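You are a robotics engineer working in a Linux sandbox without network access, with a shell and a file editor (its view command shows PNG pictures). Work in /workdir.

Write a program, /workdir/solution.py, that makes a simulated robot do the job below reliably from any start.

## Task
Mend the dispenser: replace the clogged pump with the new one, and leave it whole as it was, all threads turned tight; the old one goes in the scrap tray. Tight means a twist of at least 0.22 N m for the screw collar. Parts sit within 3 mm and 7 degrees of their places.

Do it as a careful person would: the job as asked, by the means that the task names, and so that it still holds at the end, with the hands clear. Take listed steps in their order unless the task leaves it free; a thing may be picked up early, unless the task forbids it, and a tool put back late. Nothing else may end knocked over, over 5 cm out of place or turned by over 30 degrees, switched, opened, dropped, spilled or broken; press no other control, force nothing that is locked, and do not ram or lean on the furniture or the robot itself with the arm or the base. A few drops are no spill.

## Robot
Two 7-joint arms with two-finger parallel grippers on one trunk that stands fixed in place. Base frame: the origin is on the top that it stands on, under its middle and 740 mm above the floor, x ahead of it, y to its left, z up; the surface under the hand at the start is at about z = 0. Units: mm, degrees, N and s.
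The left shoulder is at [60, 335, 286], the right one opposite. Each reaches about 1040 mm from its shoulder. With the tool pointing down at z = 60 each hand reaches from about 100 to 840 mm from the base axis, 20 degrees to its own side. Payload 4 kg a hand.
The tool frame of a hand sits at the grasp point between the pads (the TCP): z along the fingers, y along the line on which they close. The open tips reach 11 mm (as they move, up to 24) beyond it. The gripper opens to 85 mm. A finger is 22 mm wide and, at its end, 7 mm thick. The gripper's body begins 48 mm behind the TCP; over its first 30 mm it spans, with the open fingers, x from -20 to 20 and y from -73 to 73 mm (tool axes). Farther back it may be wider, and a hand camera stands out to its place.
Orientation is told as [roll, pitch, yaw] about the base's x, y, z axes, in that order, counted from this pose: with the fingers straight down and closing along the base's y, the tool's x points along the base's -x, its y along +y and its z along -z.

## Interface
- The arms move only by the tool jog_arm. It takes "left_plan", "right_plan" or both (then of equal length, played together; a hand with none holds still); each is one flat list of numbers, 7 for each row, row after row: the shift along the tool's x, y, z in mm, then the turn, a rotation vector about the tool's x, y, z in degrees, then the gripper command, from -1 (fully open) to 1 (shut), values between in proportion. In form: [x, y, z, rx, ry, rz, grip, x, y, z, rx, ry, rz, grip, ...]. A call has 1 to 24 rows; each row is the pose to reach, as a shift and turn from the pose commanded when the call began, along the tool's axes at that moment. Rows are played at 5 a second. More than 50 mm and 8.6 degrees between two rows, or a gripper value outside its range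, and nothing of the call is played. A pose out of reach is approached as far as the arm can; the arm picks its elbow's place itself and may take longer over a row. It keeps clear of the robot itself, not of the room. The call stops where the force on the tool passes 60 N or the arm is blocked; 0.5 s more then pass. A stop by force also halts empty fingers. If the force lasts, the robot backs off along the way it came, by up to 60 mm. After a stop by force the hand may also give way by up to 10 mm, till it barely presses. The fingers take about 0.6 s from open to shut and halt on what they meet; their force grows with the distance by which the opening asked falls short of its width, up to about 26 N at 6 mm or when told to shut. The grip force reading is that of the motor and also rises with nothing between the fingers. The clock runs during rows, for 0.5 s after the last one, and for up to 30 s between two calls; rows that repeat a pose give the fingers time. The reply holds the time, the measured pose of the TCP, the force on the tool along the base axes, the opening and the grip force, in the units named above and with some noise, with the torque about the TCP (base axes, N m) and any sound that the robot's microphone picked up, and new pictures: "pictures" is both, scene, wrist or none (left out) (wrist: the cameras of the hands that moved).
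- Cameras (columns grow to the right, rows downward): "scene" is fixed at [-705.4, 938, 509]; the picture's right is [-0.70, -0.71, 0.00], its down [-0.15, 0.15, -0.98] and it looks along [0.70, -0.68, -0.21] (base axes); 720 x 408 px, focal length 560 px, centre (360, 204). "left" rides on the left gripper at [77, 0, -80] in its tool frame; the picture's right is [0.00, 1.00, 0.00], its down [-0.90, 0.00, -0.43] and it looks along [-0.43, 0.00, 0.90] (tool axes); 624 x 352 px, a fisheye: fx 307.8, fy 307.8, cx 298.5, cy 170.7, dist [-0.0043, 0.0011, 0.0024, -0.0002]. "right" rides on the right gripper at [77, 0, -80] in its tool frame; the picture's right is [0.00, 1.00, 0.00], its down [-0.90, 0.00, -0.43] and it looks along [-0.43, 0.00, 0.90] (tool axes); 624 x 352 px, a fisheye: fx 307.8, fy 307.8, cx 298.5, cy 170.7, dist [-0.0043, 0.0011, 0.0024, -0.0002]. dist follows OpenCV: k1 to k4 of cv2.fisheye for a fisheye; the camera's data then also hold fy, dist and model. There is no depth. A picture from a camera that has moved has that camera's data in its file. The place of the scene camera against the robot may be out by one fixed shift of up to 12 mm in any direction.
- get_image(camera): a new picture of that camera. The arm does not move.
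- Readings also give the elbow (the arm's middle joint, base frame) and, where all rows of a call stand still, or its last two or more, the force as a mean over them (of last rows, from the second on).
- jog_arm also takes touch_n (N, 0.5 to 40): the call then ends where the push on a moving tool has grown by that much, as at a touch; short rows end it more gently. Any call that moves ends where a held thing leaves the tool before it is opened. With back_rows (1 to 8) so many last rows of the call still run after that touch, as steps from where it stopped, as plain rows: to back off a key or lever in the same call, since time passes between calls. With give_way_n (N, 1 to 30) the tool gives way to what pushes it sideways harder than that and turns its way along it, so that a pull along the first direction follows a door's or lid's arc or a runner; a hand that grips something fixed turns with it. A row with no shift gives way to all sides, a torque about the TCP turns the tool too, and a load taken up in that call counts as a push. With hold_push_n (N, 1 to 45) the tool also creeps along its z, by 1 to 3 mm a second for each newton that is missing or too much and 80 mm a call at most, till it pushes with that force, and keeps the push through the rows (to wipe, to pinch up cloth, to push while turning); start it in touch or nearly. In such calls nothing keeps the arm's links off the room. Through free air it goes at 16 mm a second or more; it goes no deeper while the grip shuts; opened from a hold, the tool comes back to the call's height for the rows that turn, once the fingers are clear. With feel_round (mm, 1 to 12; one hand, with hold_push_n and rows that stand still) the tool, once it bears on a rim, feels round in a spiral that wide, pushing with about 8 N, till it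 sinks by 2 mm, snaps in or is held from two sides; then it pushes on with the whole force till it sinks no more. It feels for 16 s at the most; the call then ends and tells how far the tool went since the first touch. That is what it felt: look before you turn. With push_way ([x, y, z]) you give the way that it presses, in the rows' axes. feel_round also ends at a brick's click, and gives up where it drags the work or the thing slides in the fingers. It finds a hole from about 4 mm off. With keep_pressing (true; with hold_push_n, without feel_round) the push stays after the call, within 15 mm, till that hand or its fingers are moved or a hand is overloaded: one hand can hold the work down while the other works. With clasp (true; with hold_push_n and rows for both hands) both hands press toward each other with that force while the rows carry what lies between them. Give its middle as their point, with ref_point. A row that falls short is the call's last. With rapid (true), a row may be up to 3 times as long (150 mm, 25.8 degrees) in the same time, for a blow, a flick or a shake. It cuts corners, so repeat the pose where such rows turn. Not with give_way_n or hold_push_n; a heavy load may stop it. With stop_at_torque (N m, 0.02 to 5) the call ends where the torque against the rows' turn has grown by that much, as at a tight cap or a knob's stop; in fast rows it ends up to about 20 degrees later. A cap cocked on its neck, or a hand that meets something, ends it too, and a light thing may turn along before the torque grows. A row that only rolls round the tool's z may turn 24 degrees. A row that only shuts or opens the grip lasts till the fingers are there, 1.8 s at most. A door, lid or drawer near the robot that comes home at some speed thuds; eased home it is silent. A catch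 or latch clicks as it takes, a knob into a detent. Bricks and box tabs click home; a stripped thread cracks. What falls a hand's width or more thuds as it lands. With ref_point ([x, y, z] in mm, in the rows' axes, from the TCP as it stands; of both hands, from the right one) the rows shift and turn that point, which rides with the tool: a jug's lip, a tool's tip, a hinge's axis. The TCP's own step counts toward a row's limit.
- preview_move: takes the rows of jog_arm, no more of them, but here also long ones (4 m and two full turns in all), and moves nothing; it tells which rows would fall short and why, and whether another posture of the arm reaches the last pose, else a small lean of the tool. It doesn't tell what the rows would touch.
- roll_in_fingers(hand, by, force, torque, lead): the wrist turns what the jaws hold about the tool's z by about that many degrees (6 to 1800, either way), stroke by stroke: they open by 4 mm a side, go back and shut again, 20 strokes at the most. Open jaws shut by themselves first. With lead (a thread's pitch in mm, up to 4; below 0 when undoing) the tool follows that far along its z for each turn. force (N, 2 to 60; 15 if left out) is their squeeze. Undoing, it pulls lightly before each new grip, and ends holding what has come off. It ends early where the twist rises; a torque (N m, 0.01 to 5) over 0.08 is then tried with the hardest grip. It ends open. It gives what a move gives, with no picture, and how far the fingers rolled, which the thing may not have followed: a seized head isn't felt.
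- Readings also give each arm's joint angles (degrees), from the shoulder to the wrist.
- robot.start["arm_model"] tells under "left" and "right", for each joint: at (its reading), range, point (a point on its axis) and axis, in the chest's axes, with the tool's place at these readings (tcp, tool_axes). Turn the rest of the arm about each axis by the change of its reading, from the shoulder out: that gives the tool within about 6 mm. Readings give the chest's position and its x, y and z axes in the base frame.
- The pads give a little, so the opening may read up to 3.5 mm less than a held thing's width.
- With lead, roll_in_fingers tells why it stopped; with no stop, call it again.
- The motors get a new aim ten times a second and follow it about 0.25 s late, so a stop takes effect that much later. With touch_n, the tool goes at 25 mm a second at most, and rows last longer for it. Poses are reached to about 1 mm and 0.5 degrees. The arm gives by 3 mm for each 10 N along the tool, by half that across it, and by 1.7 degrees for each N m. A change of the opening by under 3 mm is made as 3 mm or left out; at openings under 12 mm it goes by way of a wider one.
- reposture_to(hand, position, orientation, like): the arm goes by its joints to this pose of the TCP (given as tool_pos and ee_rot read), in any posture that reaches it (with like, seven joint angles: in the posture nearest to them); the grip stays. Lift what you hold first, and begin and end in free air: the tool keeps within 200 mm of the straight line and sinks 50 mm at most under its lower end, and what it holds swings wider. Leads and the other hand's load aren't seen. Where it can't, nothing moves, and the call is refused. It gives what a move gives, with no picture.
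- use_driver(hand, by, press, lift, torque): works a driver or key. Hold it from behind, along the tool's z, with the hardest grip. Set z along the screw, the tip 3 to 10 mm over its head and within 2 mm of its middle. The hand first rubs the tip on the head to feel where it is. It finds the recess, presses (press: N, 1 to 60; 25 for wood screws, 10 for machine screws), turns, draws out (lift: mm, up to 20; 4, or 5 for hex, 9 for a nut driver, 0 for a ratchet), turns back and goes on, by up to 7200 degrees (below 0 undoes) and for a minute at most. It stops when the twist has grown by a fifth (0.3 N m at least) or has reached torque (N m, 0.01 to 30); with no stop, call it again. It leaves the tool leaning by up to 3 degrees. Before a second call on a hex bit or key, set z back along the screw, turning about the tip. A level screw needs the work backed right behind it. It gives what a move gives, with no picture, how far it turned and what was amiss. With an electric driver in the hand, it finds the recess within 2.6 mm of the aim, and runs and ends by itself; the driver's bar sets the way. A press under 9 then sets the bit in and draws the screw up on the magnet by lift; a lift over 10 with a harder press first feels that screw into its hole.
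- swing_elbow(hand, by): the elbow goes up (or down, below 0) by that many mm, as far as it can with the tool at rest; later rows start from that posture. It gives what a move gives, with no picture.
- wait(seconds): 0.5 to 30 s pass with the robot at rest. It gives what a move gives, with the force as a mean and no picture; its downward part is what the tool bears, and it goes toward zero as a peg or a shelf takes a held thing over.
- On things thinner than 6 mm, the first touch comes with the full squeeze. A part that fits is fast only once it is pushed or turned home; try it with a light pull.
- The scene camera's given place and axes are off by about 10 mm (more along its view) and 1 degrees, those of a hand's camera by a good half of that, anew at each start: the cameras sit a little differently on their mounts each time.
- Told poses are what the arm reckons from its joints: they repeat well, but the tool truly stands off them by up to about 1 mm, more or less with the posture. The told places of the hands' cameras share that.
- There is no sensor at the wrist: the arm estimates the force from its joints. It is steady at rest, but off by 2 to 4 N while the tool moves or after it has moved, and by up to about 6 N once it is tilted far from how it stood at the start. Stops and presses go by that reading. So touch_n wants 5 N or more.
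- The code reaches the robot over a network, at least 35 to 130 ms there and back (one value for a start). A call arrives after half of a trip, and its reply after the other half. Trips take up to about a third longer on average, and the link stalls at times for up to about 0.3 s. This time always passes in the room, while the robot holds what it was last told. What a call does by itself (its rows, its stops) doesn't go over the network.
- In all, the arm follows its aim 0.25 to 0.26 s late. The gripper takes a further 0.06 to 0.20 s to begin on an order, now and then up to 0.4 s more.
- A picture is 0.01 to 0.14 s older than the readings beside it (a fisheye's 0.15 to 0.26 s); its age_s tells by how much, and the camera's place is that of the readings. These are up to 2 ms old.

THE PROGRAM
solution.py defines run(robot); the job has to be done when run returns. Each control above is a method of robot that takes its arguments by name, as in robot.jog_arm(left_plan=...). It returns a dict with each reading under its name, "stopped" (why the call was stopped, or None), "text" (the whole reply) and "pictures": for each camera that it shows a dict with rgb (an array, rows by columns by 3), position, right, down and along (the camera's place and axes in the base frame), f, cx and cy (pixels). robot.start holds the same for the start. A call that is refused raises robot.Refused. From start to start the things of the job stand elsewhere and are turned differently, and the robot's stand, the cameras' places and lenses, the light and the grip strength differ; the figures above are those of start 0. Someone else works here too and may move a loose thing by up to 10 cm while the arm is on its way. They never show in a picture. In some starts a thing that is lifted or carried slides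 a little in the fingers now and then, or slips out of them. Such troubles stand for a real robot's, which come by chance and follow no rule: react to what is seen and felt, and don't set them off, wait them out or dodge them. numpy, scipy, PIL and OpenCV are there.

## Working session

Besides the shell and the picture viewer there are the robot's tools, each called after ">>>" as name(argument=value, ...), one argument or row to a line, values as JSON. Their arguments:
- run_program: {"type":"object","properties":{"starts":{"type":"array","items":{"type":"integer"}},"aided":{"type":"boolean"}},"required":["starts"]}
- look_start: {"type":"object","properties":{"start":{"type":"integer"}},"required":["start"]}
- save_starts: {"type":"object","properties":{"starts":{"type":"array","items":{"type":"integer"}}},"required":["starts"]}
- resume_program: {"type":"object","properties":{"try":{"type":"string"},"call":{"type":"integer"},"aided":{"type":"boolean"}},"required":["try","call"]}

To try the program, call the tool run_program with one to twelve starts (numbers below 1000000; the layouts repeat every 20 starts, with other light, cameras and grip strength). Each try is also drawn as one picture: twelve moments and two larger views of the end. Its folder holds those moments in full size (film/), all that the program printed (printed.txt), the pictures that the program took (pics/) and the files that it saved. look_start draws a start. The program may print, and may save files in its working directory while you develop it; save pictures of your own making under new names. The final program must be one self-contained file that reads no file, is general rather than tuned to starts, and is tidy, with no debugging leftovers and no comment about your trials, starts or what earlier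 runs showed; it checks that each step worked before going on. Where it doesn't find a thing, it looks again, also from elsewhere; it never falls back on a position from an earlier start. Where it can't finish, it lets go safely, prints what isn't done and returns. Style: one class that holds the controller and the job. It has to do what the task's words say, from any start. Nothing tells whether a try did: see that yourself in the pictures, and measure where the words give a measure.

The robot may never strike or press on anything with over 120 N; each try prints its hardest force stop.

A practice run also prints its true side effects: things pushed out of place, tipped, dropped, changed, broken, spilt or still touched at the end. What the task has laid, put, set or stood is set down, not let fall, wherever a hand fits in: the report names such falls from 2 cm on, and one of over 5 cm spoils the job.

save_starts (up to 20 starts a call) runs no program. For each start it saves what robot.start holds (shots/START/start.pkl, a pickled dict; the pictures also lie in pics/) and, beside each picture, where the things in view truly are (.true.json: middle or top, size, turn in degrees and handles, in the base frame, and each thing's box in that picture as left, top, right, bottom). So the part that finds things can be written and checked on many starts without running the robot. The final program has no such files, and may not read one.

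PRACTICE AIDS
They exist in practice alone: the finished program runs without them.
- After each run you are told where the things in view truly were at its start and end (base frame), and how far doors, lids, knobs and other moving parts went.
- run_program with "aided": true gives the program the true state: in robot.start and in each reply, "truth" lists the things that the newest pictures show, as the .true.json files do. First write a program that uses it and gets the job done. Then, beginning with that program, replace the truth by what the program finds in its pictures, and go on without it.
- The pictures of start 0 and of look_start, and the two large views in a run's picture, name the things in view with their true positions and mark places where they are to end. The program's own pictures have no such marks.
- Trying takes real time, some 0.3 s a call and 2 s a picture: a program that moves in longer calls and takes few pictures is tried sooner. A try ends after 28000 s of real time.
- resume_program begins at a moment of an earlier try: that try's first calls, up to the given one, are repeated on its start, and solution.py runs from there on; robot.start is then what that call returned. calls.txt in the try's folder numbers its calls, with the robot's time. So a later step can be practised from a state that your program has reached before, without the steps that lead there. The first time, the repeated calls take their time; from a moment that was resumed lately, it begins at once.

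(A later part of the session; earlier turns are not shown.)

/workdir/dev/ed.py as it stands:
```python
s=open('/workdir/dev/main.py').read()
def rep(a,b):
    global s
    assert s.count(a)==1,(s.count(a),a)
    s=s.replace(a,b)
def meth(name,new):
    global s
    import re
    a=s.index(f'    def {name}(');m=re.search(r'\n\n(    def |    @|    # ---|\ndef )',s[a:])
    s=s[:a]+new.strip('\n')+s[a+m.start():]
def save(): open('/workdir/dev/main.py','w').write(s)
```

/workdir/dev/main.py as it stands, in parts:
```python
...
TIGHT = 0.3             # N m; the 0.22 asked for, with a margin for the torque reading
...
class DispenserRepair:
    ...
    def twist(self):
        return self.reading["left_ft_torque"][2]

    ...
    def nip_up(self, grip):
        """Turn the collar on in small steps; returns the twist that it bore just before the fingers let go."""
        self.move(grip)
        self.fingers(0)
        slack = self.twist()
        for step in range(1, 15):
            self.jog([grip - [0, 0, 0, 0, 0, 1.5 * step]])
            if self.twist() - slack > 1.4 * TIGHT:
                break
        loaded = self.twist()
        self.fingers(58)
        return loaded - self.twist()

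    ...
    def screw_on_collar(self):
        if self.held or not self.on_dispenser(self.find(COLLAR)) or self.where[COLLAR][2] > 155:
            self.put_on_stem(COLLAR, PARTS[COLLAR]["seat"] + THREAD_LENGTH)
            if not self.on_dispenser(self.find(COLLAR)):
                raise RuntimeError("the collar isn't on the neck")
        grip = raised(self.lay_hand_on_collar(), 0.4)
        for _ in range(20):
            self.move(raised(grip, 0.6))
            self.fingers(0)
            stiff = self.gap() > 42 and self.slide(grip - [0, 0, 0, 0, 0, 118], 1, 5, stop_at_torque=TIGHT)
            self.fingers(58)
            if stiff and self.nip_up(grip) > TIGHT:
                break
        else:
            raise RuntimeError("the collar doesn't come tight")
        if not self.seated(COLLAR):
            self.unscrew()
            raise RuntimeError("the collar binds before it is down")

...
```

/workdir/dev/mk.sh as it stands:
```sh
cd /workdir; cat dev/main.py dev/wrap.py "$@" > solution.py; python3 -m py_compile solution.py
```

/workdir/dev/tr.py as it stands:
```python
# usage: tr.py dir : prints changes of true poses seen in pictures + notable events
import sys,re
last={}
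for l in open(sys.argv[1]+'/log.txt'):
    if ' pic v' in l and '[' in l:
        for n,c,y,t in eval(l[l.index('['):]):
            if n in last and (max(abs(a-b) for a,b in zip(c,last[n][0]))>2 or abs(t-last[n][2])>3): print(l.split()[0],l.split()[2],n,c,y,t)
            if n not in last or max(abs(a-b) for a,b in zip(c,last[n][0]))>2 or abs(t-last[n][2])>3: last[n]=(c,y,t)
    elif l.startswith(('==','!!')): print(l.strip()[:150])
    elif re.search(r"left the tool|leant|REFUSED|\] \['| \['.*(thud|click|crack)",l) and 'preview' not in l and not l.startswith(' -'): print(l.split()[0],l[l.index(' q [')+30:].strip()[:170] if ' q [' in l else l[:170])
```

>>> run_program(
  starts=[24,31,42,43,44,45,46,47],
  aided=true,
)

```text
start 24: the program ran to its end; ended at 615 s after 363 calls; force stops 0; side effects: none; picture: runs/022_start24/film.png
truly, at the start (base frame, mm): new pump middle [194.0, 305.0, 116.0], turned -90.0 degrees; stroke sleeve middle [154.0, 105.0, 173.0], turned -90.0 degrees; pump head middle [127.0, 105.0, 218.0], turned -90.0 degrees; screw collar middle [154.0, 105.0, 146.0], turned -90.0 degrees; clogged pump middle [154.0, 105.0, 123.0], turned -90.0 degrees; scrap tray top [134.0, -195.0, 4.0], turned -90.0 degrees; leaflet middle [393.0, -165.0, 133.0], turned -90.0 degrees
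truly, at the end (base frame, mm): new pump middle [153.0, 104.0, 122.0], turned -177.0 degrees; stroke sleeve middle [154.0, 104.0, 173.0], turned -71.0 degrees; pump head middle [127.0, 104.0, 218.0], turned -90.0 degrees; screw collar middle [154.0, 104.0, 146.0], turned -115.0 degrees; clogged pump middle [139.0, -190.0, 18.0], turned 83.0 degrees; scrap tray top [134.0, -195.0, 4.0], turned -90.0 degrees; leaflet middle [393.0, -165.0, 133.0], turned -90.0 degrees; slow hardener can middle [154.0, 104.0, 79.0], turned -90.0 degrees
The dispenser is mended.

start 31: the program ran to its end; ended at 656 s after 423 calls; force stops 0; side effects: none; picture: runs/022_start31/film.png
truly, at the start (base frame, mm): new pump middle [194.0, 305.0, 116.0], turned -90.0 degrees; stroke sleeve middle [154.0, 105.0, 173.0], turned -90.0 degrees; pump head middle [127.0, 105.0, 218.0], turned -90.0 degrees; screw collar middle [154.0, 105.0, 146.0], turned -90.0 degrees; clogged pump middle [154.0, 105.0, 123.0], turned -90.0 degrees; scrap tray top [134.0, -195.0, 4.0], turned -90.0 degrees; leaflet middle [393.0, -165.0, 133.0], turned -90.0 degrees
truly, at the end (base frame, mm): new pump middle [154.0, 106.0, 122.0], turned -171.0 degrees; stroke sleeve middle [154.0, 106.0, 173.0], turned 12.0 degrees; pump head middle [127.0, 106.0, 218.0], turned -89.0 degrees; screw collar middle [154.0, 105.0, 146.0], turned -24.0 degrees; clogged pump middle [141.0, -191.0, 18.0], turned 83.0 degrees; scrap tray top [134.0, -195.0, 4.0], turned -90.0 degrees; leaflet middle [393.0, -165.0, 133.0], turned -90.0 degrees; slow hardener can middle [154.0, 105.0, 79.0], turned -91.0 degrees
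The dispenser is mended.

start 42: the program ran to its end; ended at 667 s after 381 calls; force stops 0; side effects: none; picture: runs/022_start42/film.png
truly, at the start (base frame, mm): new pump middle [194.0, 305.0, 116.0], turned -90.0 degrees; stroke sleeve middle [154.0, 105.0, 173.0], turned -90.0 degrees; pump head middle [127.0, 105.0, 218.0], turned -90.0 degrees; screw collar middle [154.0, 105.0, 146.0], turned -90.0 degrees; clogged pump middle [154.0, 105.0, 123.0], turned -90.0 degrees; scrap tray top [134.0, -195.0, 4.0], turned -90.0 degrees; leaflet middle [388.0, -188.0, 133.0], turned -89.0 degrees
truly, at the end (base frame, mm): new pump middle [154.0, 105.0, 122.0], turned -143.0 degrees; stroke sleeve middle [155.0, 104.0, 173.0], turned -60.0 degrees; pump head middle [128.0, 105.0, 218.0], turned -90.0 degrees; screw collar middle [154.0, 105.0, 146.0], turned -12.0 degrees; clogged pump middle [135.0, -198.0, 18.0], turned 86.0 degrees; scrap tray top [134.0, -195.0, 4.0], turned -90.0 degrees; leaflet middle [388.0, -188.0, 133.0], turned -89.0 degrees; slow hardener can middle [154.0, 105.0, 79.0], turned -91.0 degrees
Trying again: the clogged pump slipped out of the fingers.
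The dispenser is mended.

start 43: the program ran to its end; ended at 644 s after 391 calls; force stops 0; side effects: none; picture: runs/022_start43/film.png
truly, at the start (base frame, mm): new pump middle [194.0, 305.0, 116.0], turned -90.0 degrees; stroke sleeve middle [154.0, 105.0, 173.0], turned -90.0 degrees; pump head middle [127.0, 105.0, 218.0], turned -90.0 degrees; screw collar middle [154.0, 105.0, 146.0], turned -90.0 degrees; clogged pump middle [154.0, 105.0, 123.0], turned -90.0 degrees; scrap tray top [134.0, -195.0, 4.0], turned -90.0 degrees; leaflet middle [385.0, -182.0, 133.0], turned -89.0 degrees
truly, at the end (base frame, mm): new pump middle [153.0, 105.0, 122.0], turned 178.0 degrees; stroke sleeve middle [154.0, 105.0, 173.0], turned -60.0 degrees; pump head middle [127.0, 105.0, 218.0], turned -90.0 degrees; screw collar middle [154.0, 105.0, 146.0], turned -24.0 degrees; clogged pump middle [139.0, -200.0, 18.0], turned 86.0 degrees; scrap tray top [134.0, -195.0, 4.0], turned -90.0 degrees; leaflet middle [385.0, -182.0, 133.0], turned -89.0 degrees; slow hardener can middle [154.0, 105.0, 79.0], turned -90.0 degrees
The dispenser is mended.

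start 44: the program ran to its end; ended at 646 s after 376 calls; force stops 0; side effects: none; picture: runs/022_start44/film.png
truly, at the start (base frame, mm): new pump middle [194.0, 305.0, 116.0], turned -90.0 degrees; stroke sleeve middle [154.0, 105.0, 173.0], turned -90.0 degrees; pump head middle [127.0, 105.0, 218.0], turned -90.0 degrees; screw collar middle [154.0, 105.0, 146.0], turned -90.0 degrees; clogged pump middle [154.0, 105.0, 123.0], turned -90.0 degrees; scrap tray top [134.0, -195.0, 4.0], turned -90.0 degrees; leaflet middle [393.0, -165.0, 133.0], turned -90.0 degrees
truly, at the end (base frame, mm): new pump middle [154.0, 106.0, 122.0], turned -151.0 degrees; stroke sleeve middle [154.0, 106.0, 173.0], turned -71.0 degrees; pump head middle [127.0, 105.0, 218.0], turned -90.0 degrees; screw collar middle [154.0, 105.0, 146.0], turned -113.0 degrees; clogged pump middle [139.0, -200.0, 18.0], turned 87.0 degrees; scrap tray top [134.0, -195.0, 4.0], turned -90.0 degrees; leaflet middle [393.0, -165.0, 133.0], turned -90.0 degrees; slow hardener can middle [154.0, 105.0, 79.0], turned -91.0 degrees
The dispenser is mended.

start 45: the program ran to its end; ended at 601 s after 364 calls; force stops 0; side effects: none; picture: runs/022_start45/film.png
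truly, at the start (base frame, mm): new pump middle [194.0, 305.0, 116.0], turned -90.0 degrees; stroke sleeve middle [154.0, 105.0, 173.0], turned -90.0 degrees; pump head middle [127.0, 105.0, 218.0], turned -90.0 degrees; screw collar middle [154.0, 105.0, 146.0], turned -90.0 degrees; clogged pump middle [154.0, 105.0, 123.0], turned -90.0 degrees; scrap tray top [134.0, -195.0, 4.0], turned -90.0 degrees; leaflet middle [393.0, -165.0, 133.0], turned -90.0 degrees
truly, at the end (base frame, mm): new pump middle [154.0, 106.0, 122.0], turned -125.0 degrees; stroke sleeve middle [154.0, 107.0, 173.0], turned -83.0 degrees; pump head middle [127.0, 106.0, 218.0], turned -90.0 degrees; screw collar middle [154.0, 105.0, 146.0], turned -25.0 degrees; clogged pump middle [140.0, -187.0, 18.0], turned 83.0 degrees; scrap tray top [134.0, -195.0, 4.0], turned -90.0 degrees; leaflet middle [393.0, -165.0, 133.0], turned -90.0 degrees; slow hardener can middle [154.0, 105.0, 79.0], turned -91.0 degrees
The dispenser is mended.

start 46: the program ran to its end; ended at 632 s after 380 calls; force stops 0; side effects: none; picture: runs/022_start46/film.png
truly, at the start (base frame, mm): new pump middle [194.0, 305.0, 116.0], turned -90.0 degrees; stroke sleeve middle [154.0, 105.0, 173.0], turned -90.0 degrees; pump head middle [127.0, 105.0, 218.0], turned -90.0 degrees; screw collar middle [154.0, 105.0, 146.0], turned -90.0 degrees; clogged pump middle [154.0, 105.0, 123.0], turned -90.0 degrees; scrap tray top [134.0, -195.0, 4.0], turned -90.0 degrees; leaflet middle [393.0, -165.0, 133.0], turned -90.0 degrees
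truly, at the end (base frame, mm): new pump middle [154.0, 105.0, 122.0], turned 147.0 degrees; stroke sleeve middle [155.0, 104.0, 173.0], turned -79.0 degrees; pump head middle [128.0, 105.0, 218.0], turned -90.0 degrees; screw collar middle [154.0, 105.0, 146.0], turned -115.0 degrees; clogged pump middle [135.0, -202.0, 18.0], turned 87.0 degrees; scrap tray top [134.0, -195.0, 4.0], turned -90.0 degrees; leaflet middle [393.0, -165.0, 133.0], turned -90.0 degrees; slow hardener can middle [154.0, 105.0, 79.0], turned -91.0 degrees
The dispenser is mended.

start 47: the program ran to its end; ended at 602 s after 360 calls; force stops 0; side effects: none; picture: runs/022_start47/film.png
truly, at the start (base frame, mm): new pump middle [194.0, 305.0, 116.0], turned -90.0 degrees; stroke sleeve middle [154.0, 105.0, 173.0], turned -90.0 degrees; pump head middle [127.0, 105.0, 218.0], turned -90.0 degrees; screw collar middle [154.0, 105.0, 146.0], turned -90.0 degrees; clogged pump middle [154.0, 105.0, 123.0], turned -90.0 degrees; scrap tray top [134.0, -195.0, 4.0], turned -90.0 degrees; leaflet middle [393.0, -165.0, 133.0], turned -90.0 degrees
truly, at the end (base frame, mm): new pump middle [154.0, 105.0, 122.0], turned 167.0 degrees; stroke sleeve middle [154.0, 105.0, 173.0], turned -44.0 degrees; pump head middle [127.0, 105.0, 218.0], turned -90.0 degrees; screw collar middle [154.0, 105.0, 146.0], turned 4.0 degrees; clogged pump middle [135.0, -197.0, 18.0], turned 86.0 degrees; scrap tray top [134.0, -195.0, 4.0], turned -90.0 degrees; leaflet middle [393.0, -165.0, 133.0], turned -90.0 degrees; slow hardener can middle [154.0, 105.0, 79.0], turned -90.0 degrees
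The dispenser is mended.
```

```bash
cd /workdir; cp dev/main.py dev/main_v22.py; python3 dev/tr.py runs/022_start42 | cut -c1-200 | head -50; for d in runs/022_start*; do echo $d $(grep -m1 " right " $d/log.txt | cut -c1-200) $(grep nip_up $d/log.txt | sed 's/.*->//' | cut -c1-6); done
```

```text
== survey [] call 0 t 0.0
== take_off ['pump head'] call 24 t 41.6
== take_off ['stroke sleeve'] call 47 t 73.1
#53 v010 pump head [319.0, 165.0, 16.0] -90.0 0
== take_off ['screw collar'] call 73 t 107.5
#79 v012 stroke sleeve [389.0, 241.0, 10.0] 0.0 0
== scrap_old_pump [] call 108 t 236.4
#113 v014 screw collar [316.0, 255.0, 10.0] -1.0 0
#126 , -39] row 5 (left hand): the held thing left the tool; the commanded pose is now the
!! scrap_old_pump the clogged pump slipped out of the fingers
== scrap_old_pump [] call 130 t 270.4
#163 v018 clogged pump [135.0, -198.0, 18.0] 86.0 84
== insert_new_pump [] call 173 t 340.0
#203 v023 new pump [153.0, 105.0, 123.0] -90.0 0
== screw_on_collar [] call 207 t 388.1
#239 v028 screw collar [153.0, 104.0, 155.0] 0.0 0
#287 v030 screw collar [154.0, 105.0, 146.0] -12.0 0
== refit ['stroke sleeve'] call 291 t 550.8
#331 v037 stroke sleeve [155.0, 104.0, 173.0] -60.0 0
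== refit ['pump head'] call 335 t 609.3
#375 v044 pump head [128.0, 105.0, 218.0] -90.0 0
== let_go [] call 379 t 661.4
runs/022_start24 #1 right [0.0, 0.1, 29.8] [-14.5, 0.4, -13.5, 90.9, 0.2, 88.8, -149.1] [59.8, -336.0, 706.9] 0.6 c
runs/022_start31 #1 right [0.2, -0.2, 29.9] [-8.9, 0.1, -7.5, 91.2, -0.3, 88.7, -148.7] [58.9, -335.0, 707.0] 0.039 -0.22 0.020 0.54
runs/022_start42 #1 right [0.0, 0.0, 29.8] [-17.7, 0.5, -16.5, 90.8, 0.1, 88.8, -149.1] [59.9, -336.0, 707.0] 0.450
runs/022_start43 #1 right [0.2, -0.2, 30.0] [-16.7, 0.3, -15.4, 90.9, -0.1, 88.7, -148.7] [59.0, -336.0, 707.0] 0.03 0.030 0.32
runs/022_start44 #1 right [0.2, -0.2, 30.0] [-18.0, 0.3, -16.6, 90.8, -0.2, 88.8, -148.6] [58.9, -336.1, 707.0] 0.019 0.4 c
runs/022_start45 #1 right [0.2, -0.2, 29.9] [-11.6, 0.1, -10.0, 90.9, -0.3, 88.9, -148.6] [59.0, -335.1, 707.1] 0.52
runs/022_start46 #1 right [0.1, -0.1, 30.0] [-20.9, 0.5, -19.7, 90.7, 0.1, 88.7, -148.9] [59.1, -335.9, 707.0] -0.08 0.63
runs/022_start47 #1 right [-0.1, -0.1, 30.0] [-19.3, 0.3, -18.3, 90.2, 0.1, 89.4, -149.0] [57.9, -335.2, 706.9] 0.4 c
```

```bash
cd /workdir && for s in 43 31; do n=$(grep -n nip_up runs/022_start$s/log.txt | tail -1 | cut -d: -f1); sed -n "$((n-26)),$((n+1))p" runs/022_start$s/log.txt | sed -E 's/ q \[[^]]*\]//' | cut -c1-200; echo; done
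```

```text
   #267 495.7 jog_a  [154.8, 105.2, 173.5] [0.0, 0.1, 173.9] F [-0.6, 0.0, 0.3] Tz 0.02 gap 45.9 26.8  
   #268 496.6 jog_a  [154.8, 105.2, 173.5] [0.0, 0.1, 172.4] F [0.0, 1.6, -0.3] Tz -0.01 gap 45.9 27.9  
   #269 497.4 jog_a  [154.8, 105.2, 173.5] [0.0, 0.1, 170.9] F [0.4, 0.5, -0.7] Tz 0.08 gap 45.9 27.8  
   #270 498.2 jog_a  [154.8, 105.2, 173.5] [0.0, 0.1, 169.6] F [0.6, 0.3, -0.7] Tz 0.02 gap 45.9 27.8  
   #271 499.0 jog_a  [154.8, 105.2, 173.5] [0.0, 0.1, 168.1] F [-0.5, 0.8, 0.1] Tz -0.15 gap 45.9 27.7  
   #272 499.8 jog_a  [154.8, 105.2, 173.5] [0.0, 0.1, 166.3] F [0.3, 0.3, -0.9] Tz -0.19 gap 45.9 27.9  
   #273 500.7 jog_a  [154.7, 105.2, 173.5] [0.0, 0.1, 165.1] F [-0.5, -0.4, -0.6] Tz -0.13 gap 45.9 27.9  
   #274 501.5 jog_a  [154.7, 105.2, 173.4] [0.0, 0.1, 163.6] F [0.5, -0.1, -0.9] Tz -0.16 gap 45.9 27.3  
   #275 502.3 jog_a  [154.8, 105.2, 173.4] [0.0, 0.1, 162.1] F [0.7, 0.7, 0.1] Tz -0.17 gap 45.9 27.6  
   #276 503.1 jog_a  [154.8, 105.2, 173.4] [0.0, 0.1, 160.3] F [0.8, 0.5, -1.0] Tz -0.08 gap 45.9 27.9  
   #277 503.9 jog_a  [154.8, 105.2, 173.4] [0.0, 0.1, 158.8] F [0.5, 1.7, -0.6] Tz -0.11 gap 45.9 28.0  
   #278 505.2 jog_a  [154.7, 105.2, 173.3] [0.0, 0.1, 158.8] F [0.2, 1.3, -0.7] Tz -0.14 gap 58.1 0.1  
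 - nip_up [array([154.9, 105.1, 173.5,   0. ,   0. , 180. ])] -> 0.030000000000000013 cpu 0.0
   #279 506.6 jog_a  [154.9, 105.2, 174.0] [0.1, 0.1, 179.9] F [-0.1, 0.6, 0.5] Tz -0.01 gap 58.1 0.0  
   #280 508.0 jog_a  [155.0, 105.2, 174.1] [0.1, 0.1, 179.8] F [-0.5, 0.5, 0.7] Tz 0.0 gap 44.9 27.5  
   #281 509.2 jog_a {'stop_at_torque': 0.3} [155.2, 104.7, 174.0] [0.1, 0.0, 172.4] F [0.6, 0.3, 0.1] Tz -0.34 gap 44.9 27.5 row 3 (left hand): the torque grew by the amount asked; the commanded pose 
   #282 510.4 jog_a  [155.2, 104.7, 173.9] [0.1, 0.0, 172.9] F [1.4, 1.0, -0.6] Tz -0.14 gap 58.1 0.1  
   #283 511.5 jog_a  [154.6, 105.4, 173.8] [0.1, 0.0, -179.5] F [1.4, 1.0, -0.2] Tz -0.15 gap 58.1 0.0  
   #284 512.9 jog_a  [154.7, 104.8, 174.1] [0.2, 0.0, -179.6] F [1.4, -0.8, 2.5] Tz -0.13 gap 45.9 28.3  
   #285 513.7 jog_a  [154.4, 105.1, 173.8] [-0.1, -0.2, 179.1] F [-0.8, 0.2, 2.8] Tz 0.09 gap 45.9 27.5  
   #286 514.5 jog_a  [154.4, 105.3, 173.7] [-0.1, -0.3, 177.4] F [0.4, 1.1, -0.9] Tz 0.02 gap 45.6 27.1  
   #287 515.4 jog_a  [154.5, 105.3, 173.7] [-0.1, -0.2, 176.0] F [0.8, 0.5, 0.2] Tz -0.05 gap 45.6 27.2  
   #288 516.2 jog_a  [154.5, 105.3, 173.8] [-0.1, -0.2, 174.5] F [0.9, 0.2, -0.1] Tz 0.06 gap 45.2 26.1  
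   #289 517.0 jog_a  [154.5, 105.2, 173.8] [-0.1, -0.2, 173.3] F [0.0, 0.0, 1.5] Tz 0.2 gap 45.2 26.2  
   #290 517.8 jog_a  [154.8, 105.0, 173.7] [0.0, -0.2, 171.9] F [0.2, -0.4, 1.4] Tz 0.31 gap 44.9 25.3  
   #291 519.0 jog_a  [154.8, 105.1, 173.7] [0.0, -0.2, 171.3] F [0.3, 0.9, 0.3] Tz -0.01 gap 58.1 0.1  
 - nip_up [array([154.9, 105.1, 173.5,   0. ,   0. , 180. ])] -> 0.32 cpu 0.0
   #292 520.1 jog_a  [154.8, 105.0, 173.7] [0.0, -0.2, 171.3] F [0.3, 0.9, 0.3] Tz -0.01 gap 61.2 0.1  

   #292 490.7 jog_a  [153.6, 106.3, 173.2] [0.2, 0.0, 159.1] F [0.4, -1.6, 0.8] Tz 0.17 gap 46.8 35.1  
   #293 491.8 jog_a  [153.6, 106.3, 173.1] [0.2, 0.0, 159.1] F [0.3, -1.8, 0.7] Tz 0.15 gap 57.5 0.0  
 - nip_up [array([153.5, 106.7, 173.1,   0. ,   0. , 180. ])] -> 0.020000000000000018 cpu 0.1
   #294 493.0 jog_a  [153.6, 106.2, 173.9] [0.1, -0.1, 179.8] F [0.1, -1.3, 0.5] Tz -0.09 gap 57.5 0.0  
   #295 494.3 jog_a  [153.6, 106.2, 174.2] [-0.2, 0.1, 179.8] F [-0.1, -1.1, 0.5] Tz 0.04 gap 45.2 34.7  
   #296 500.1 jog_a {'stop_at_torque': 0.3} [153.2, 106.2, 172.7] [0.1, 0.0, 61.8] F [-3.8, -4.4, -0.6] Tz -0.09 gap 45.2 34.1  
   #297 501.4 jog_a  [154.0, 106.7, 172.6] [0.1, 0.0, 62.1] F [-1.7, -2.4, -0.4] Tz -0.04 gap 58.5 0.0  
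   #298 505.4 jog_a  [153.4, 107.0, 173.5] [0.0, 0.0, -179.8] F [0.7, -3.2, -0.3] Tz 0.11 gap 58.5 0.0  
   #299 506.7 jog_a  [153.5, 106.1, 174.0] [0.1, 0.1, -179.9] F [0.4, -3.5, 0.1] Tz 0.02 gap 44.8 34.9  
   #300 512.1 jog_a {'stop_at_torque': 0.3} [154.0, 106.4, 172.6] [0.3, 0.0, 62.0] F [-0.3, -1.8, 0.2] Tz 0.21 gap 44.8 34.0  
   #301 513.2 jog_a  [154.0, 106.4, 172.5] [0.3, 0.0, 62.0] F [-0.4, -1.7, 0.0] Tz 0.14 gap 58.0 0.1  
   #302 517.2 jog_a  [153.5, 106.7, 173.2] [-0.1, 0.2, 179.9] F [-0.9, -1.3, -0.8] Tz 0.09 gap 58.0 0.0  
   #303 519.0 jog_a  [153.6, 106.2, 173.4] [-0.1, 0.2, 179.9] F [-0.7, -1.2, -0.8] Tz 0.11 gap 44.8 34.9  
   #304 520.2 jog_a {'stop_at_torque': 0.3} [153.5, 105.8, 173.3] [-0.1, 0.1, 171.7] F [-0.7, 1.1, -0.8] Tz 0.16 gap 44.8 34.8 row 3 (left hand): the torque grew by the amount asked; the commanded pos
   #305 521.3 jog_a  [153.5, 105.8, 173.3] [0.0, 0.1, 172.1] F [-1.0, -0.8, -1.6] Tz 0.0 gap 58.0 0.0  
   #306 522.3 jog_a  [153.3, 106.6, 173.4] [0.0, 0.1, -179.7] F [-1.9, -1.5, -2.2] Tz -0.08 gap 58.0 0.0  
   #307 523.9 jog_a  [153.7, 106.0, 173.5] [0.0, 0.1, -179.8] F [-2.7, -0.7, 1.2] Tz 0.13 gap 46.0 34.6  
   #308 524.7 jog_a  [153.5, 105.9, 173.5] [0.1, 0.1, 179.0] F [-2.6, -2.0, -0.6] Tz 0.3 gap 46.0 34.8  
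   #309 525.4 jog_a  [154.0, 105.9, 173.5] [0.1, 0.0, 177.8] F [-2.9, -4.5, -1.5] Tz 0.33 gap 45.5 34.4  
   #310 526.2 jog_a  [153.8, 105.9, 173.5] [0.2, 0.1, 176.0] F [-0.3, -4.2, -1.4] Tz 0.22 gap 45.5 34.0  
   #311 526.9 jog_a  [153.5, 106.0, 173.6] [0.3, 0.0, 174.7] F [-2.3, -4.2, -0.9] Tz 0.21 gap 45.2 33.2  
   #312 527.7 jog_a  [153.9, 105.9, 173.6] [0.2, 0.2, 173.3] F [-1.8, -4.4, 0.0] Tz 0.24 gap 45.2 32.8  
   #313 528.4 jog_a  [153.9, 105.8, 173.6] [0.2, -0.1, 171.8] F [0.7, -3.9, -0.7] Tz 0.43 gap 44.8 32.9  
   #314 529.1 jog_a  [154.1, 105.8, 173.6] [0.2, 0.0, 170.8] F [0.4, -3.5, -1.5] Tz 0.39 gap 44.8 32.3  
   #315 529.9 jog_a  [153.9, 105.8, 173.6] [0.3, 0.0, 169.8] F [0.6, -4.2, -1.6] Tz 0.61 gap 45.2 33.0  
   #316 531.0 jog_a  [153.5, 106.5, 173.2] [0.3, 0.0, 168.2] F [-0.2, -1.0, -1.2] Tz 0.07 gap 58.0 0.0  
 - nip_up [array([153.5, 106.7, 173.1,   0. ,   0. , 180. ])] -> 0.54 cpu 0.0
   #317 532.0 jog_a  [153.4, 106.5, 173.1] [0.3, 0.0, 168.2] F [-0.2, -1.2, -1.0] Tz 0.07 gap 61.2 0.1  
```

```bash
cd /workdir && for d in runs/01[6-9]_start* runs/02[02]_start*; do r=$(grep nip_up $d/log.txt | sed 's/.*-> //' | awk '{printf "%.2f ",$1}'); [ -n "$r" ] && echo -n "[${d#runs/}: $r] "; done; echo; n=$(grep -n nip_up runs/022_start31/log.txt | sed -n 2p | cut -d: -f1); sed -n "$((n-8)),$((n+1))p" runs/022_start31/log.txt | sed -E 's/ q \[[^]]*\]//' | cut -c1-200
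```

```text
[016_start12: 0.82 ] [018_start12: 0.03 0.21 0.33 ] [018_start4: 0.06 0.49 ] [019_start20: 0.53 ] [019_start21: 0.07 0.58 ] [019_start22: 0.03 0.02 0.05 0.59 ] [019_start23: -0.06 0.38 ] [019_start25: 0.57 ] [019_start26: 0.49 ] [019_start27: -0.03 0.07 0.01 0.09 0.21 0.61 ] [019_start28: 0.05 0.04 0.28 0.42 ] [019_start29: 0.49 ] [019_start30: 0.50 ] [020_start32: 0.40 ] [020_start33: 0.02 0.03 0.44 ] [020_start34: 0.54 ] [020_start35: 0.02 0.61 ] [020_start36: 0.45 ] [020_start37: 0.55 ] [020_start38: 0.39 ] [020_start39: 0.03 -0.04 0.37 ] [020_start40: 0.22 0.31 ] [020_start41: 0.48 ] [022_start24: 0.60 ] [022_start31: 0.04 -0.22 0.02 0.54 ] [022_start42: 0.45 ] [022_start43: 0.03 0.03 0.32 ] [022_start44: 0.02 0.40 ] [022_start45: 0.52 ] [022_start46: -0.09 0.63 ] [022_start47: 0.40 ] 
   #261 448.6 jog_a  [153.7, 106.2, 173.4] [0.2, 0.0, 168.0] F [1.4, -4.5, 0.4] Tz 0.11 gap 46.5 35.0  
   #262 449.3 jog_a  [153.7, 106.1, 173.3] [0.1, 0.0, 166.7] F [-0.7, -3.5, 0.0] Tz 0.08 gap 46.5 34.6  
   #263 450.0 jog_a  [153.6, 106.1, 173.3] [0.1, 0.2, 165.0] F [0.7, -3.7, 0.0] Tz 0.02 gap 46.5 34.8  
   #264 450.8 jog_a  [153.8, 106.0, 173.3] [0.0, -0.2, 163.7] F [-2.4, -4.3, 0.4] Tz 0.22 gap 46.5 34.9  
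   #265 451.5 jog_a  [153.7, 106.1, 173.3] [0.0, 0.0, 162.0] F [1.1, -4.5, 0.7] Tz 0.25 gap 46.5 34.8  
   #266 452.3 jog_a  [153.6, 106.0, 173.2] [0.0, 0.1, 160.6] F [1.6, -4.5, 0.6] Tz 0.15 gap 46.5 34.9  
   #267 453.0 jog_a  [153.4, 106.1, 173.2] [-0.1, 0.1, 159.3] F [0.6, -3.6, 0.2] Tz 0.0 gap 46.5 35.0  
   #268 454.2 jog_a  [153.5, 106.7, 173.0] [-0.1, 0.1, 158.8] F [0.3, -1.3, 1.1] Tz 0.22 gap 58.5 0.2  
 - nip_up [array([153.5, 106.7, 173.1,   0. ,   0. , 180. ])] -> -0.22 cpu 0.0
   #269 455.5 jog_a  [153.6, 106.4, 174.0] [0.1, 0.1, 179.9] F [-0.4, -2.3, 0.1] Tz 0.09 gap 58.5 0.0  
```

```bash
cd /workdir && python3 - <<'E'
exec(open('dev/ed.py').read())
rep("if self.twist() - slack > 1.4 * TIGHT:","if self.twist() - slack > 1.7 * TIGHT:")
rep("if stiff and self.nip_up(grip) > TIGHT:","if stiff and all(self.nip_up(grip) > TIGHT for _ in range(2)):")
save()
E
sh dev/mk.sh dev/drop.py
```

```text
(no output)
```

>>> run_program(
  starts=[32,33,34,35,36,37,38,39,40,41],
  aided=true,
)

```text
start 32: the program ran to its end; ended at 943 s after 593 calls; force stops 0; side effects: none; picture: runs/023_start32/film.png
truly, at the start (base frame, mm): new pump middle [194.0, 305.0, 116.0], turned -90.0 degrees; stroke sleeve middle [154.0, 105.0, 173.0], turned -90.0 degrees; pump head middle [127.0, 105.0, 218.0], turned -90.0 degrees; screw collar middle [154.0, 105.0, 146.0], turned -90.0 degrees; clogged pump middle [154.0, 105.0, 123.0], turned -90.0 degrees; scrap tray top [134.0, -195.0, 4.0], turned -90.0 degrees; leaflet middle [393.0, -165.0, 133.0], turned -90.0 degrees
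truly, at the end (base frame, mm): new pump middle [154.0, 106.0, 122.0], turned -178.0 degrees; pump head middle [127.0, 105.0, 217.0], turned -89.0 degrees; screw collar middle [154.0, 105.0, 146.0], turned -25.0 degrees; clogged pump middle [139.0, -202.0, 18.0], turned 87.0 degrees; scrap tray top [134.0, -195.0, 4.0], turned -90.0 degrees; leaflet middle [393.0, -165.0, 133.0], turned -90.0 degrees; slow hardener can middle [154.0, 105.0, 79.0], turned -91.0 degrees
drops {('stroke sleeve', 1): 81.27086901509118, ('pump head', 1): 360.7969172347754}
Trying again: the pump head slipped out of the fingers.
Trying again: the stroke sleeve slipped out of the fingers.
Trying again: the stroke sleeve is nowhere to be seen.
Trying again: the stroke sleeve is nowhere to be seen.
The dispenser is mended.

start 33: the program ran to its end; ended at 885 s after 580 calls; force stops 0; side effects: none; picture: runs/023_start33/film.png
truly, at the start (base frame, mm): new pump middle [194.0, 305.0, 116.0], turned -90.0 degrees; stroke sleeve middle [154.0, 105.0, 173.0], turned -90.0 degrees; pump head middle [127.0, 105.0, 218.0], turned -90.0 degrees; screw collar middle [154.0, 105.0, 146.0], turned -90.0 degrees; clogged pump middle [154.0, 105.0, 123.0], turned -90.0 degrees; scrap tray top [134.0, -195.0, 4.0], turned -90.0 degrees; leaflet middle [393.0, -165.0, 133.0], turned -90.0 degrees
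truly, at the end (base frame, mm): new pump middle [154.0, 105.0, 122.0], turned -113.0 degrees; stroke sleeve middle [154.0, 105.0, 173.0], turned -60.0 degrees; pump head middle [127.0, 105.0, 218.0], turned -91.0 degrees; screw collar middle [154.0, 105.0, 146.0], turned 51.0 degrees; clogged pump middle [139.0, -198.0, 18.0], turned 86.0 degrees; scrap tray top [134.0, -195.0, 4.0], turned -90.0 degrees; leaflet middle [393.0, -165.0, 133.0], turned -90.0 degrees; slow hardener can middle [154.0, 105.0, 79.0], turned -91.0 degrees
drops {('screw collar', 2): 146.05236862913688, ('pump head', 2): 109.60860672783822}
Trying again: the clogged pump slipped out of the fingers.
Trying again: the screw collar slipped out of the fingers.
Trying again: the pump head slipped out of the fingers.
Trying again: the pump head doesn't sit as it did.
Trying again: the pump head doesn't sit as it did.
Trying again: the pump head doesn't sit as it did.
The dispenser is mended.

start 34: the program ran to its end; ended at 879 s after 573 calls; force stops 0; side effects: pump old was dropped, not set down; picture: runs/023_start34/film.png
truly, at the start (base frame, mm): new pump middle [194.0, 305.0, 116.0], turned -90.0 degrees; stroke sleeve middle [154.0, 105.0, 173.0], turned -90.0 degrees; pump head middle [127.0, 105.0, 218.0], turned -90.0 degrees; screw collar middle [154.0, 105.0, 146.0], turned -90.0 degrees; clogged pump middle [154.0, 105.0, 123.0], turned -90.0 degrees; scrap tray top [134.0, -195.0, 4.0], turned -90.0 degrees; leaflet middle [393.0, -165.0, 133.0], turned -90.0 degrees
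truly, at the end (base frame, mm): new pump middle [155.0, 106.0, 122.0], turned -169.0 degrees; stroke sleeve middle [155.0, 106.0, 173.0], turned -89.0 degrees; pump head middle [128.0, 106.0, 218.0], turned -90.0 degrees; screw collar middle [154.0, 105.0, 146.0], turned 84.0 degrees; clogged pump middle [138.0, -195.0, 18.0], turned 81.0 degrees; scrap tray top [134.0, -194.0, 4.0], turned -90.0 degrees; leaflet middle [393.0, -165.0, 133.0], turned -90.0 degrees; slow hardener can middle [154.0, 105.0, 79.0], turned -90.0 degrees
drops {('pump head', 1): 47.55150289556983, ('clogged pump', 1): 440.5417834894603}
Trying again: the pump head slipped out of the fingers.
Trying again: the clogged pump slipped out of the fingers.
The dispenser is mended.

start 35: the program ran to its end; ended at 1239 s after 800 calls; force stops 0; side effects: pump stop is still touched; picture: runs/023_start35/film.png
truly, at the start (base frame, mm): new pump middle [194.0, 305.0, 116.0], turned -90.0 degrees; stroke sleeve middle [154.0, 105.0, 173.0], turned -90.0 degrees; pump head middle [127.0, 105.0, 218.0], turned -90.0 degrees; screw collar middle [154.0, 105.0, 146.0], turned -90.0 degrees; clogged pump middle [154.0, 105.0, 123.0], turned -90.0 degrees; scrap tray top [134.0, -195.0, 4.0], turned -90.0 degrees; leaflet middle [393.0, -165.0, 133.0], turned -90.0 degrees
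truly, at the end (base frame, mm): new pump middle [154.0, 104.0, 122.0], turned -54.0 degrees; stroke sleeve middle [397.0, 243.0, 10.0], turned 19.0 degrees; pump head middle [318.0, 164.0, 16.0], turned -90.0 degrees; screw collar middle [154.0, 105.0, 146.0], turned 52.0 degrees; clogged pump middle [139.0, -202.0, 18.0], turned 87.0 degrees; scrap tray top [134.0, -195.0, 4.0], turned -90.0 degrees; slow hardener can middle [154.0, 105.0, 79.0], turned -91.0 degrees; leaflet middle [393.0, -165.0, 133.0], turned -90.0 degrees
drops {('screw collar', 2): 95.49373806173249, ('stroke sleeve', 2): 324.3503873878092}
Trying again: the screw collar slipped out of the fingers.
Trying again: the stroke sleeve slipped out of the fingers.
Trying again: the stroke sleeve could not be taken.
call budget

start 36: the program ran to its end; ended at 722 s after 470 calls; force stops 0; side effects: none; picture: runs/023_start36/film.png
truly, at the start (base frame, mm): new pump middle [194.0, 305.0, 116.0], turned -90.0 degrees; stroke sleeve middle [154.0, 105.0, 173.0], turned -90.0 degrees; pump head middle [127.0, 105.0, 218.0], turned -90.0 degrees; screw collar middle [154.0, 105.0, 146.0], turned -90.0 degrees; clogged pump middle [154.0, 105.0, 123.0], turned -90.0 degrees; scrap tray top [134.0, -195.0, 4.0], turned -90.0 degrees; leaflet middle [393.0, -165.0, 133.0], turned -90.0 degrees; slow hardener can middle [154.0, 105.0, 79.0], turned -90.0 degrees
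truly, at the end (base frame, mm): new pump middle [154.0, 105.0, 122.0], turned -121.0 degrees; stroke sleeve middle [154.0, 105.0, 173.0], turned -60.0 degrees; pump head middle [127.0, 105.0, 218.0], turned -90.0 degrees; screw collar middle [154.0, 105.0, 146.0], turned 60.0 degrees; clogged pump middle [141.0, -205.0, 18.0], turned 88.0 degrees; scrap tray top [134.0, -195.0, 4.0], turned -90.0 degrees; leaflet middle [393.0, -165.0, 133.0], turned -90.0 degrees; slow hardener can middle [154.0, 105.0, 79.0], turned -91.0 degrees
drops {('screw collar', 2): 174.19994977526983, ('clogged pump', 1): 120.44245640016727}
Trying again: the clogged pump slipped out of the fingers.
Trying again: the screw collar slipped out of the fingers.
The dispenser is mended.

start 37: the program ran to its end; ended at 979 s after 659 calls; force stops 0; side effects: none; picture: runs/023_start37/film.png
truly, at the start (base frame, mm): new pump middle [194.0, 305.0, 116.0], turned -90.0 degrees; stroke sleeve middle [154.0, 105.0, 173.0], turned -90.0 degrees; pump head middle [127.0, 105.0, 218.0], turned -90.0 degrees; screw collar middle [154.0, 105.0, 146.0], turned -90.0 degrees; clogged pump middle [154.0, 105.0, 123.0], turned -90.0 degrees; scrap tray top [134.0, -195.0, 4.0], turned -90.0 degrees; leaflet middle [393.0, -165.0, 133.0], turned -90.0 degrees
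truly, at the end (base frame, mm): new pump middle [155.0, 105.0, 122.0], turned 167.0 degrees; stroke sleeve middle [156.0, 105.0, 173.0], turned -90.0 degrees; pump head middle [128.0, 106.0, 218.0], turned -91.0 degrees; screw collar middle [154.0, 105.0, 146.0], turned -61.0 degrees; clogged pump middle [138.0, -196.0, 18.0], turned 86.0 degrees; scrap tray top [134.0, -195.0, 4.0], turned -90.0 degrees; leaflet middle [393.0, -165.0, 133.0], turned -90.0 degrees; slow hardener can middle [154.0, 105.0, 79.0], turned -90.0 degrees
drops {('pump head', 1): 198.4003338692877, ('screw collar', 2): 90.62791825233349}
Trying again: the pump head slipped out of the fingers.
Trying again: the screw collar slipped out of the fingers.
Trying again: the pump head could not be taken.
The dispenser is mended.

start 38: the program ran to its end; ended at 703 s after 445 calls; force stops 0; side effects: none; picture: runs/023_start38/film.png
truly, at the start (base frame, mm): new pump middle [194.0, 305.0, 116.0], turned -90.0 degrees; stroke sleeve middle [154.0, 105.0, 173.0], turned -90.0 degrees; pump head middle [127.0, 105.0, 218.0], turned -90.0 degrees; screw collar middle [154.0, 105.0, 146.0], turned -90.0 degrees; clogged pump middle [154.0, 105.0, 123.0], turned -90.0 degrees; scrap tray top [134.0, -195.0, 4.0], turned -90.0 degrees; leaflet middle [393.0, -165.0, 133.0], turned -90.0 degrees
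truly, at the end (base frame, mm): new pump middle [155.0, 106.0, 122.0], turned -178.0 degrees; stroke sleeve middle [155.0, 106.0, 173.0], turned 1.0 degrees; pump head middle [128.0, 106.0, 218.0], turned -90.0 degrees; screw collar middle [154.0, 105.0, 146.0], turned 9.0 degrees; clogged pump middle [136.0, -201.0, 18.0], turned 87.0 degrees; scrap tray top [134.0, -195.0, 4.0], turned -90.0 degrees; leaflet middle [393.0, -165.0, 133.0], turned -90.0 degrees; slow hardener can middle [154.0, 105.0, 79.0], turned -91.0 degrees
drops {('clogged pump', 1): 341.13001439329787, ('screw collar', 2): 279.4386039035232}
Trying again: the clogged pump slipped out of the fingers.
Trying again: the screw collar slipped out of the fingers.
The dispenser is mended.

start 39: the program ran to its end; ended at 1168 s after 800 calls; force stops 0; side effects: none; picture: runs/023_start39/film.png
truly, at the start (base frame, mm): new pump middle [194.0, 305.0, 116.0], turned -90.0 degrees; stroke sleeve middle [154.0, 105.0, 173.0], turned -90.0 degrees; pump head middle [127.0, 105.0, 218.0], turned -90.0 degrees; screw collar middle [154.0, 105.0, 146.0], turned -90.0 degrees; clogged pump middle [154.0, 105.0, 123.0], turned -90.0 degrees; scrap tray top [134.0, -195.0, 4.0], turned -90.0 degrees; leaflet middle [393.0, -165.0, 133.0], turned -90.0 degrees
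truly, at the end (base frame, mm): new pump middle [154.0, 105.0, 122.0], turned 137.0 degrees; stroke sleeve middle [153.0, 104.0, 173.0], turned -89.0 degrees; pump head middle [183.0, 226.0, 11.0], turned -155.0 degrees; screw collar middle [153.0, 104.0, 146.0], turned -30.0 degrees; clogged pump middle [140.0, -195.0, 18.0], turned 86.0 degrees; scrap tray top [134.0, -195.0, 4.0], turned -90.0 degrees; slow hardener can middle [153.0, 104.0, 79.0], turned -90.0 degrees; leaflet middle [393.0, -165.0, 133.0], turned -90.0 degrees; scrap tray middle [134.0, -195.0, 16.0], turned -90.0 degrees
drops {('pump head', 2): 288.6421543386152, ('pump head', 1): 221.93999173195417}
Trying again: the pump head slipped out of the fingers.
Trying again: the pump head slipped out of the fingers.
Trying again: the hand did not reach [246. 216. 173.]: out of reach.
call budget

start 40: the program ran to its end; ended at 1124 s after 800 calls; force stops 0; side effects: none; picture: runs/023_start40/film.png
truly, at the start (base frame, mm): new pump middle [194.0, 305.0, 116.0], turned -90.0 degrees; stroke sleeve middle [154.0, 105.0, 173.0], turned -90.0 degrees; pump head middle [127.0, 105.0, 218.0], turned -90.0 degrees; screw collar middle [154.0, 105.0, 146.0], turned -90.0 degrees; clogged pump middle [154.0, 105.0, 123.0], turned -90.0 degrees; scrap tray top [134.0, -195.0, 4.0], turned -90.0 degrees; leaflet middle [382.0, -186.0, 133.0], turned -90.0 degrees
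truly, at the end (base frame, mm): new pump middle [154.0, 105.0, 122.0], turned -162.0 degrees; stroke sleeve middle [154.0, 104.0, 173.0], turned -27.0 degrees; pump head middle [299.0, 177.0, 10.0], turned -45.0 degrees; screw collar middle [154.0, 105.0, 146.0], turned -40.0 degrees; clogged pump middle [131.0, -198.0, 18.0], turned 86.0 degrees; scrap tray top [134.0, -195.0, 4.0], turned -90.0 degrees; slow hardener can middle [154.0, 105.0, 79.0], turned -91.0 degrees; leaflet middle [377.0, -189.0, 133.0], turned -89.0 degrees; scrap tray middle [134.0, -195.0, 16.0], turned -90.0 degrees
drops {('stroke sleeve', 2): 379.66231432611556, ('pump head', 1): 185.1796461889666}
Trying again: the pump head slipped out of the fingers.
Trying again: the stroke sleeve slipped out of the fingers.
Trying again: the stroke sleeve slipped out of the fingers.
Trying again: the stroke sleeve slipped out of the fingers.
call budget

start 41: the program ran to its end; ended at 1105 s after 734 calls; force stops 0; side effects: none; picture: runs/023_start41/film.png
truly, at the start (base frame, mm): new pump middle [194.0, 305.0, 116.0], turned -90.0 degrees; stroke sleeve middle [154.0, 105.0, 173.0], turned -90.0 degrees; pump head middle [127.0, 105.0, 218.0], turned -90.0 degrees; screw collar middle [154.0, 105.0, 146.0], turned -90.0 degrees; clogged pump middle [154.0, 105.0, 123.0], turned -90.0 degrees; scrap tray top [134.0, -195.0, 4.0], turned -90.0 degrees; leaflet middle [387.0, -141.0, 133.0], turned -89.0 degrees
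truly, at the end (base frame, mm): new pump middle [154.0, 104.0, 122.0], turned -46.0 degrees; stroke sleeve middle [155.0, 104.0, 173.0], turned -40.0 degrees; pump head middle [127.0, 102.0, 218.0], turned -87.0 degrees; screw collar middle [154.0, 104.0, 146.0], turned -58.0 degrees; clogged pump middle [141.0, -198.0, 18.0], turned 86.0 degrees; scrap tray top [134.0, -195.0, 4.0], turned -90.0 degrees; leaflet middle [387.0, -141.0, 133.0], turned -89.0 degrees; slow hardener can middle [154.0, 104.0, 79.0], turned -90.0 degrees
drops {('pump head', 2): 244.89908023284121, ('pump head', 1): 374.6876601178961}
Trying again: the pump head slipped out of the fingers.
Trying again: the pump doesn't go down.
Trying again: the new pump slipped out of the fingers.
Trying again: the pump head slipped out of the fingers.
Trying again: the pump head slipped out of the fingers.
Trying again: the pump head slipped out of the fingers.
Trying again: the pump head doesn't sit as it did.
Stopped: the pump head doesn't sit as it did. Not done: put the pump head back.
```

```bash
cd /workdir; for s in 32 34; do echo "--- $s"; python3 dev/tr.py runs/023_start$s | cut -c1-170 | head -60; done
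```

```text
--- 32
== survey [] call 0 t 0.0
== take_off ['pump head'] call 24 t 40.3
!! TEST DROP pump head [267.3 179.2  73.3   0.1   0.  180. ]
!! take_off the pump head slipped out of the fingers
== take_off ['pump head'] call 47 t 73.6
#52 v010 pump head [227.0, 181.0, 16.0] -87.0 0
== take_off ['stroke sleeve'] call 56 t 83.4
!! TEST DROP stroke sleeve [179.9 113.1 262.2   0.   -0.1 180. ]
#75 -55]  ['heard: thud']
!! take_off the stroke sleeve slipped out of the fingers
== take_off ['stroke sleeve'] call 79 t 112.6
#85 v014 stroke sleeve [375.0, -25.0, 13.0] 91.0 90
!! take_off the stroke sleeve is nowhere to be seen
== take_off ['stroke sleeve'] call 168 t 234.2
== take_off ['screw collar'] call 176 t 242.9
== scrap_old_pump [] call 207 t 362.3
#212 v037 screw collar [330.0, 165.0, 10.0] -11.0 0
#239 v039 clogged pump [139.0, -202.0, 18.0] 87.0 84
== insert_new_pump [] call 248 t 428.4
#278 v044 new pump [154.0, 106.0, 123.0] -90.0 0
== screw_on_collar [] call 282 t 477.1
#313 v049 screw collar [155.0, 106.0, 155.0] -11.0 0
#393 v051 screw collar [154.0, 105.0, 146.0] -25.0 0
== refit ['stroke sleeve'] call 397 t 663.8
!! refit the stroke sleeve is nowhere to be seen
== refit ['stroke sleeve'] call 474 t 782.7
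== refit ['pump head'] call 520 t 846.9
#562 v084 pump head [314.0, 144.0, 16.0] -37.0 0
#587 v087 pump head [127.0, 105.0, 217.0] -89.0 3
== let_go [] call 591 t 938.6
--- 34
== survey [] call 0 t 0.0
== take_off ['pump head'] call 24 t 40.9
!! TEST DROP pump head [179.8 112.3 268.8   0.   -0.1 179.7]
#42 0, -32]  ['heard: thud']
!! take_off the pump head slipped out of the fingers
== take_off ['pump head'] call 46 t 69.4
#51 v010 pump head [252.0, 249.0, 16.0] -63.0 0
== take_off ['stroke sleeve'] call 62 t 91.4
== take_off ['screw collar'] call 88 t 124.4
#94 v016 stroke sleeve [344.0, 164.0, 10.0] -89.0 0
== scrap_old_pump [] call 122 t 241.9
#127 v018 screw collar [359.0, 255.0, 10.0] -11.0 0
!! TEST DROP clogged pump [ 199.7 -104.3  337.8    0.     0.    62.8]
#143 2]  ['heard: thud, thud']
!! scrap_old_pump the clogged pump slipped out of the fingers
== scrap_old_pump [] call 147 t 286.2
#152 v020 clogged pump [212.0, -219.0, 28.0] 168.0 101
#183 v024 clogged pump [365.0, 350.0, 14.0] -79.0 84
#206 v027 clogged pump [359.0, 345.0, 14.0] -79.0 84
#232 v030 clogged pump [420.0, 197.0, 14.0] -30.0 84
#264 v033 clogged pump [138.0, -195.0, 18.0] 81.0 84
== insert_new_pump [] call 273 t 455.4
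#301 v038 new pump [155.0, 105.0, 123.0] -90.0 0
== screw_on_collar [] call 305 t 500.2
#314 v041 screw collar [298.0, 331.0, 10.0] -18.0 0
#348 v045 screw collar [389.0, 238.0, 10.0] 33.0 0
#373 v048 screw collar [155.0, 106.0, 155.0] 94.0 0
#452 v050 screw collar [154.0, 105.0, 146.0] 84.0 0
== refit ['stroke sleeve'] call 456 t 727.9
#496 v057 stroke sleeve [155.0, 106.0, 173.0] -89.0 0
== refit ['pump head'] call 500 t 782.5
#542 v064 pump head [339.0, 139.0, 16.0] -12.0 0
#567 v067 pump head [128.0, 106.0, 218.0] -90.0 0
== let_go [] call 571 t 872.5
```

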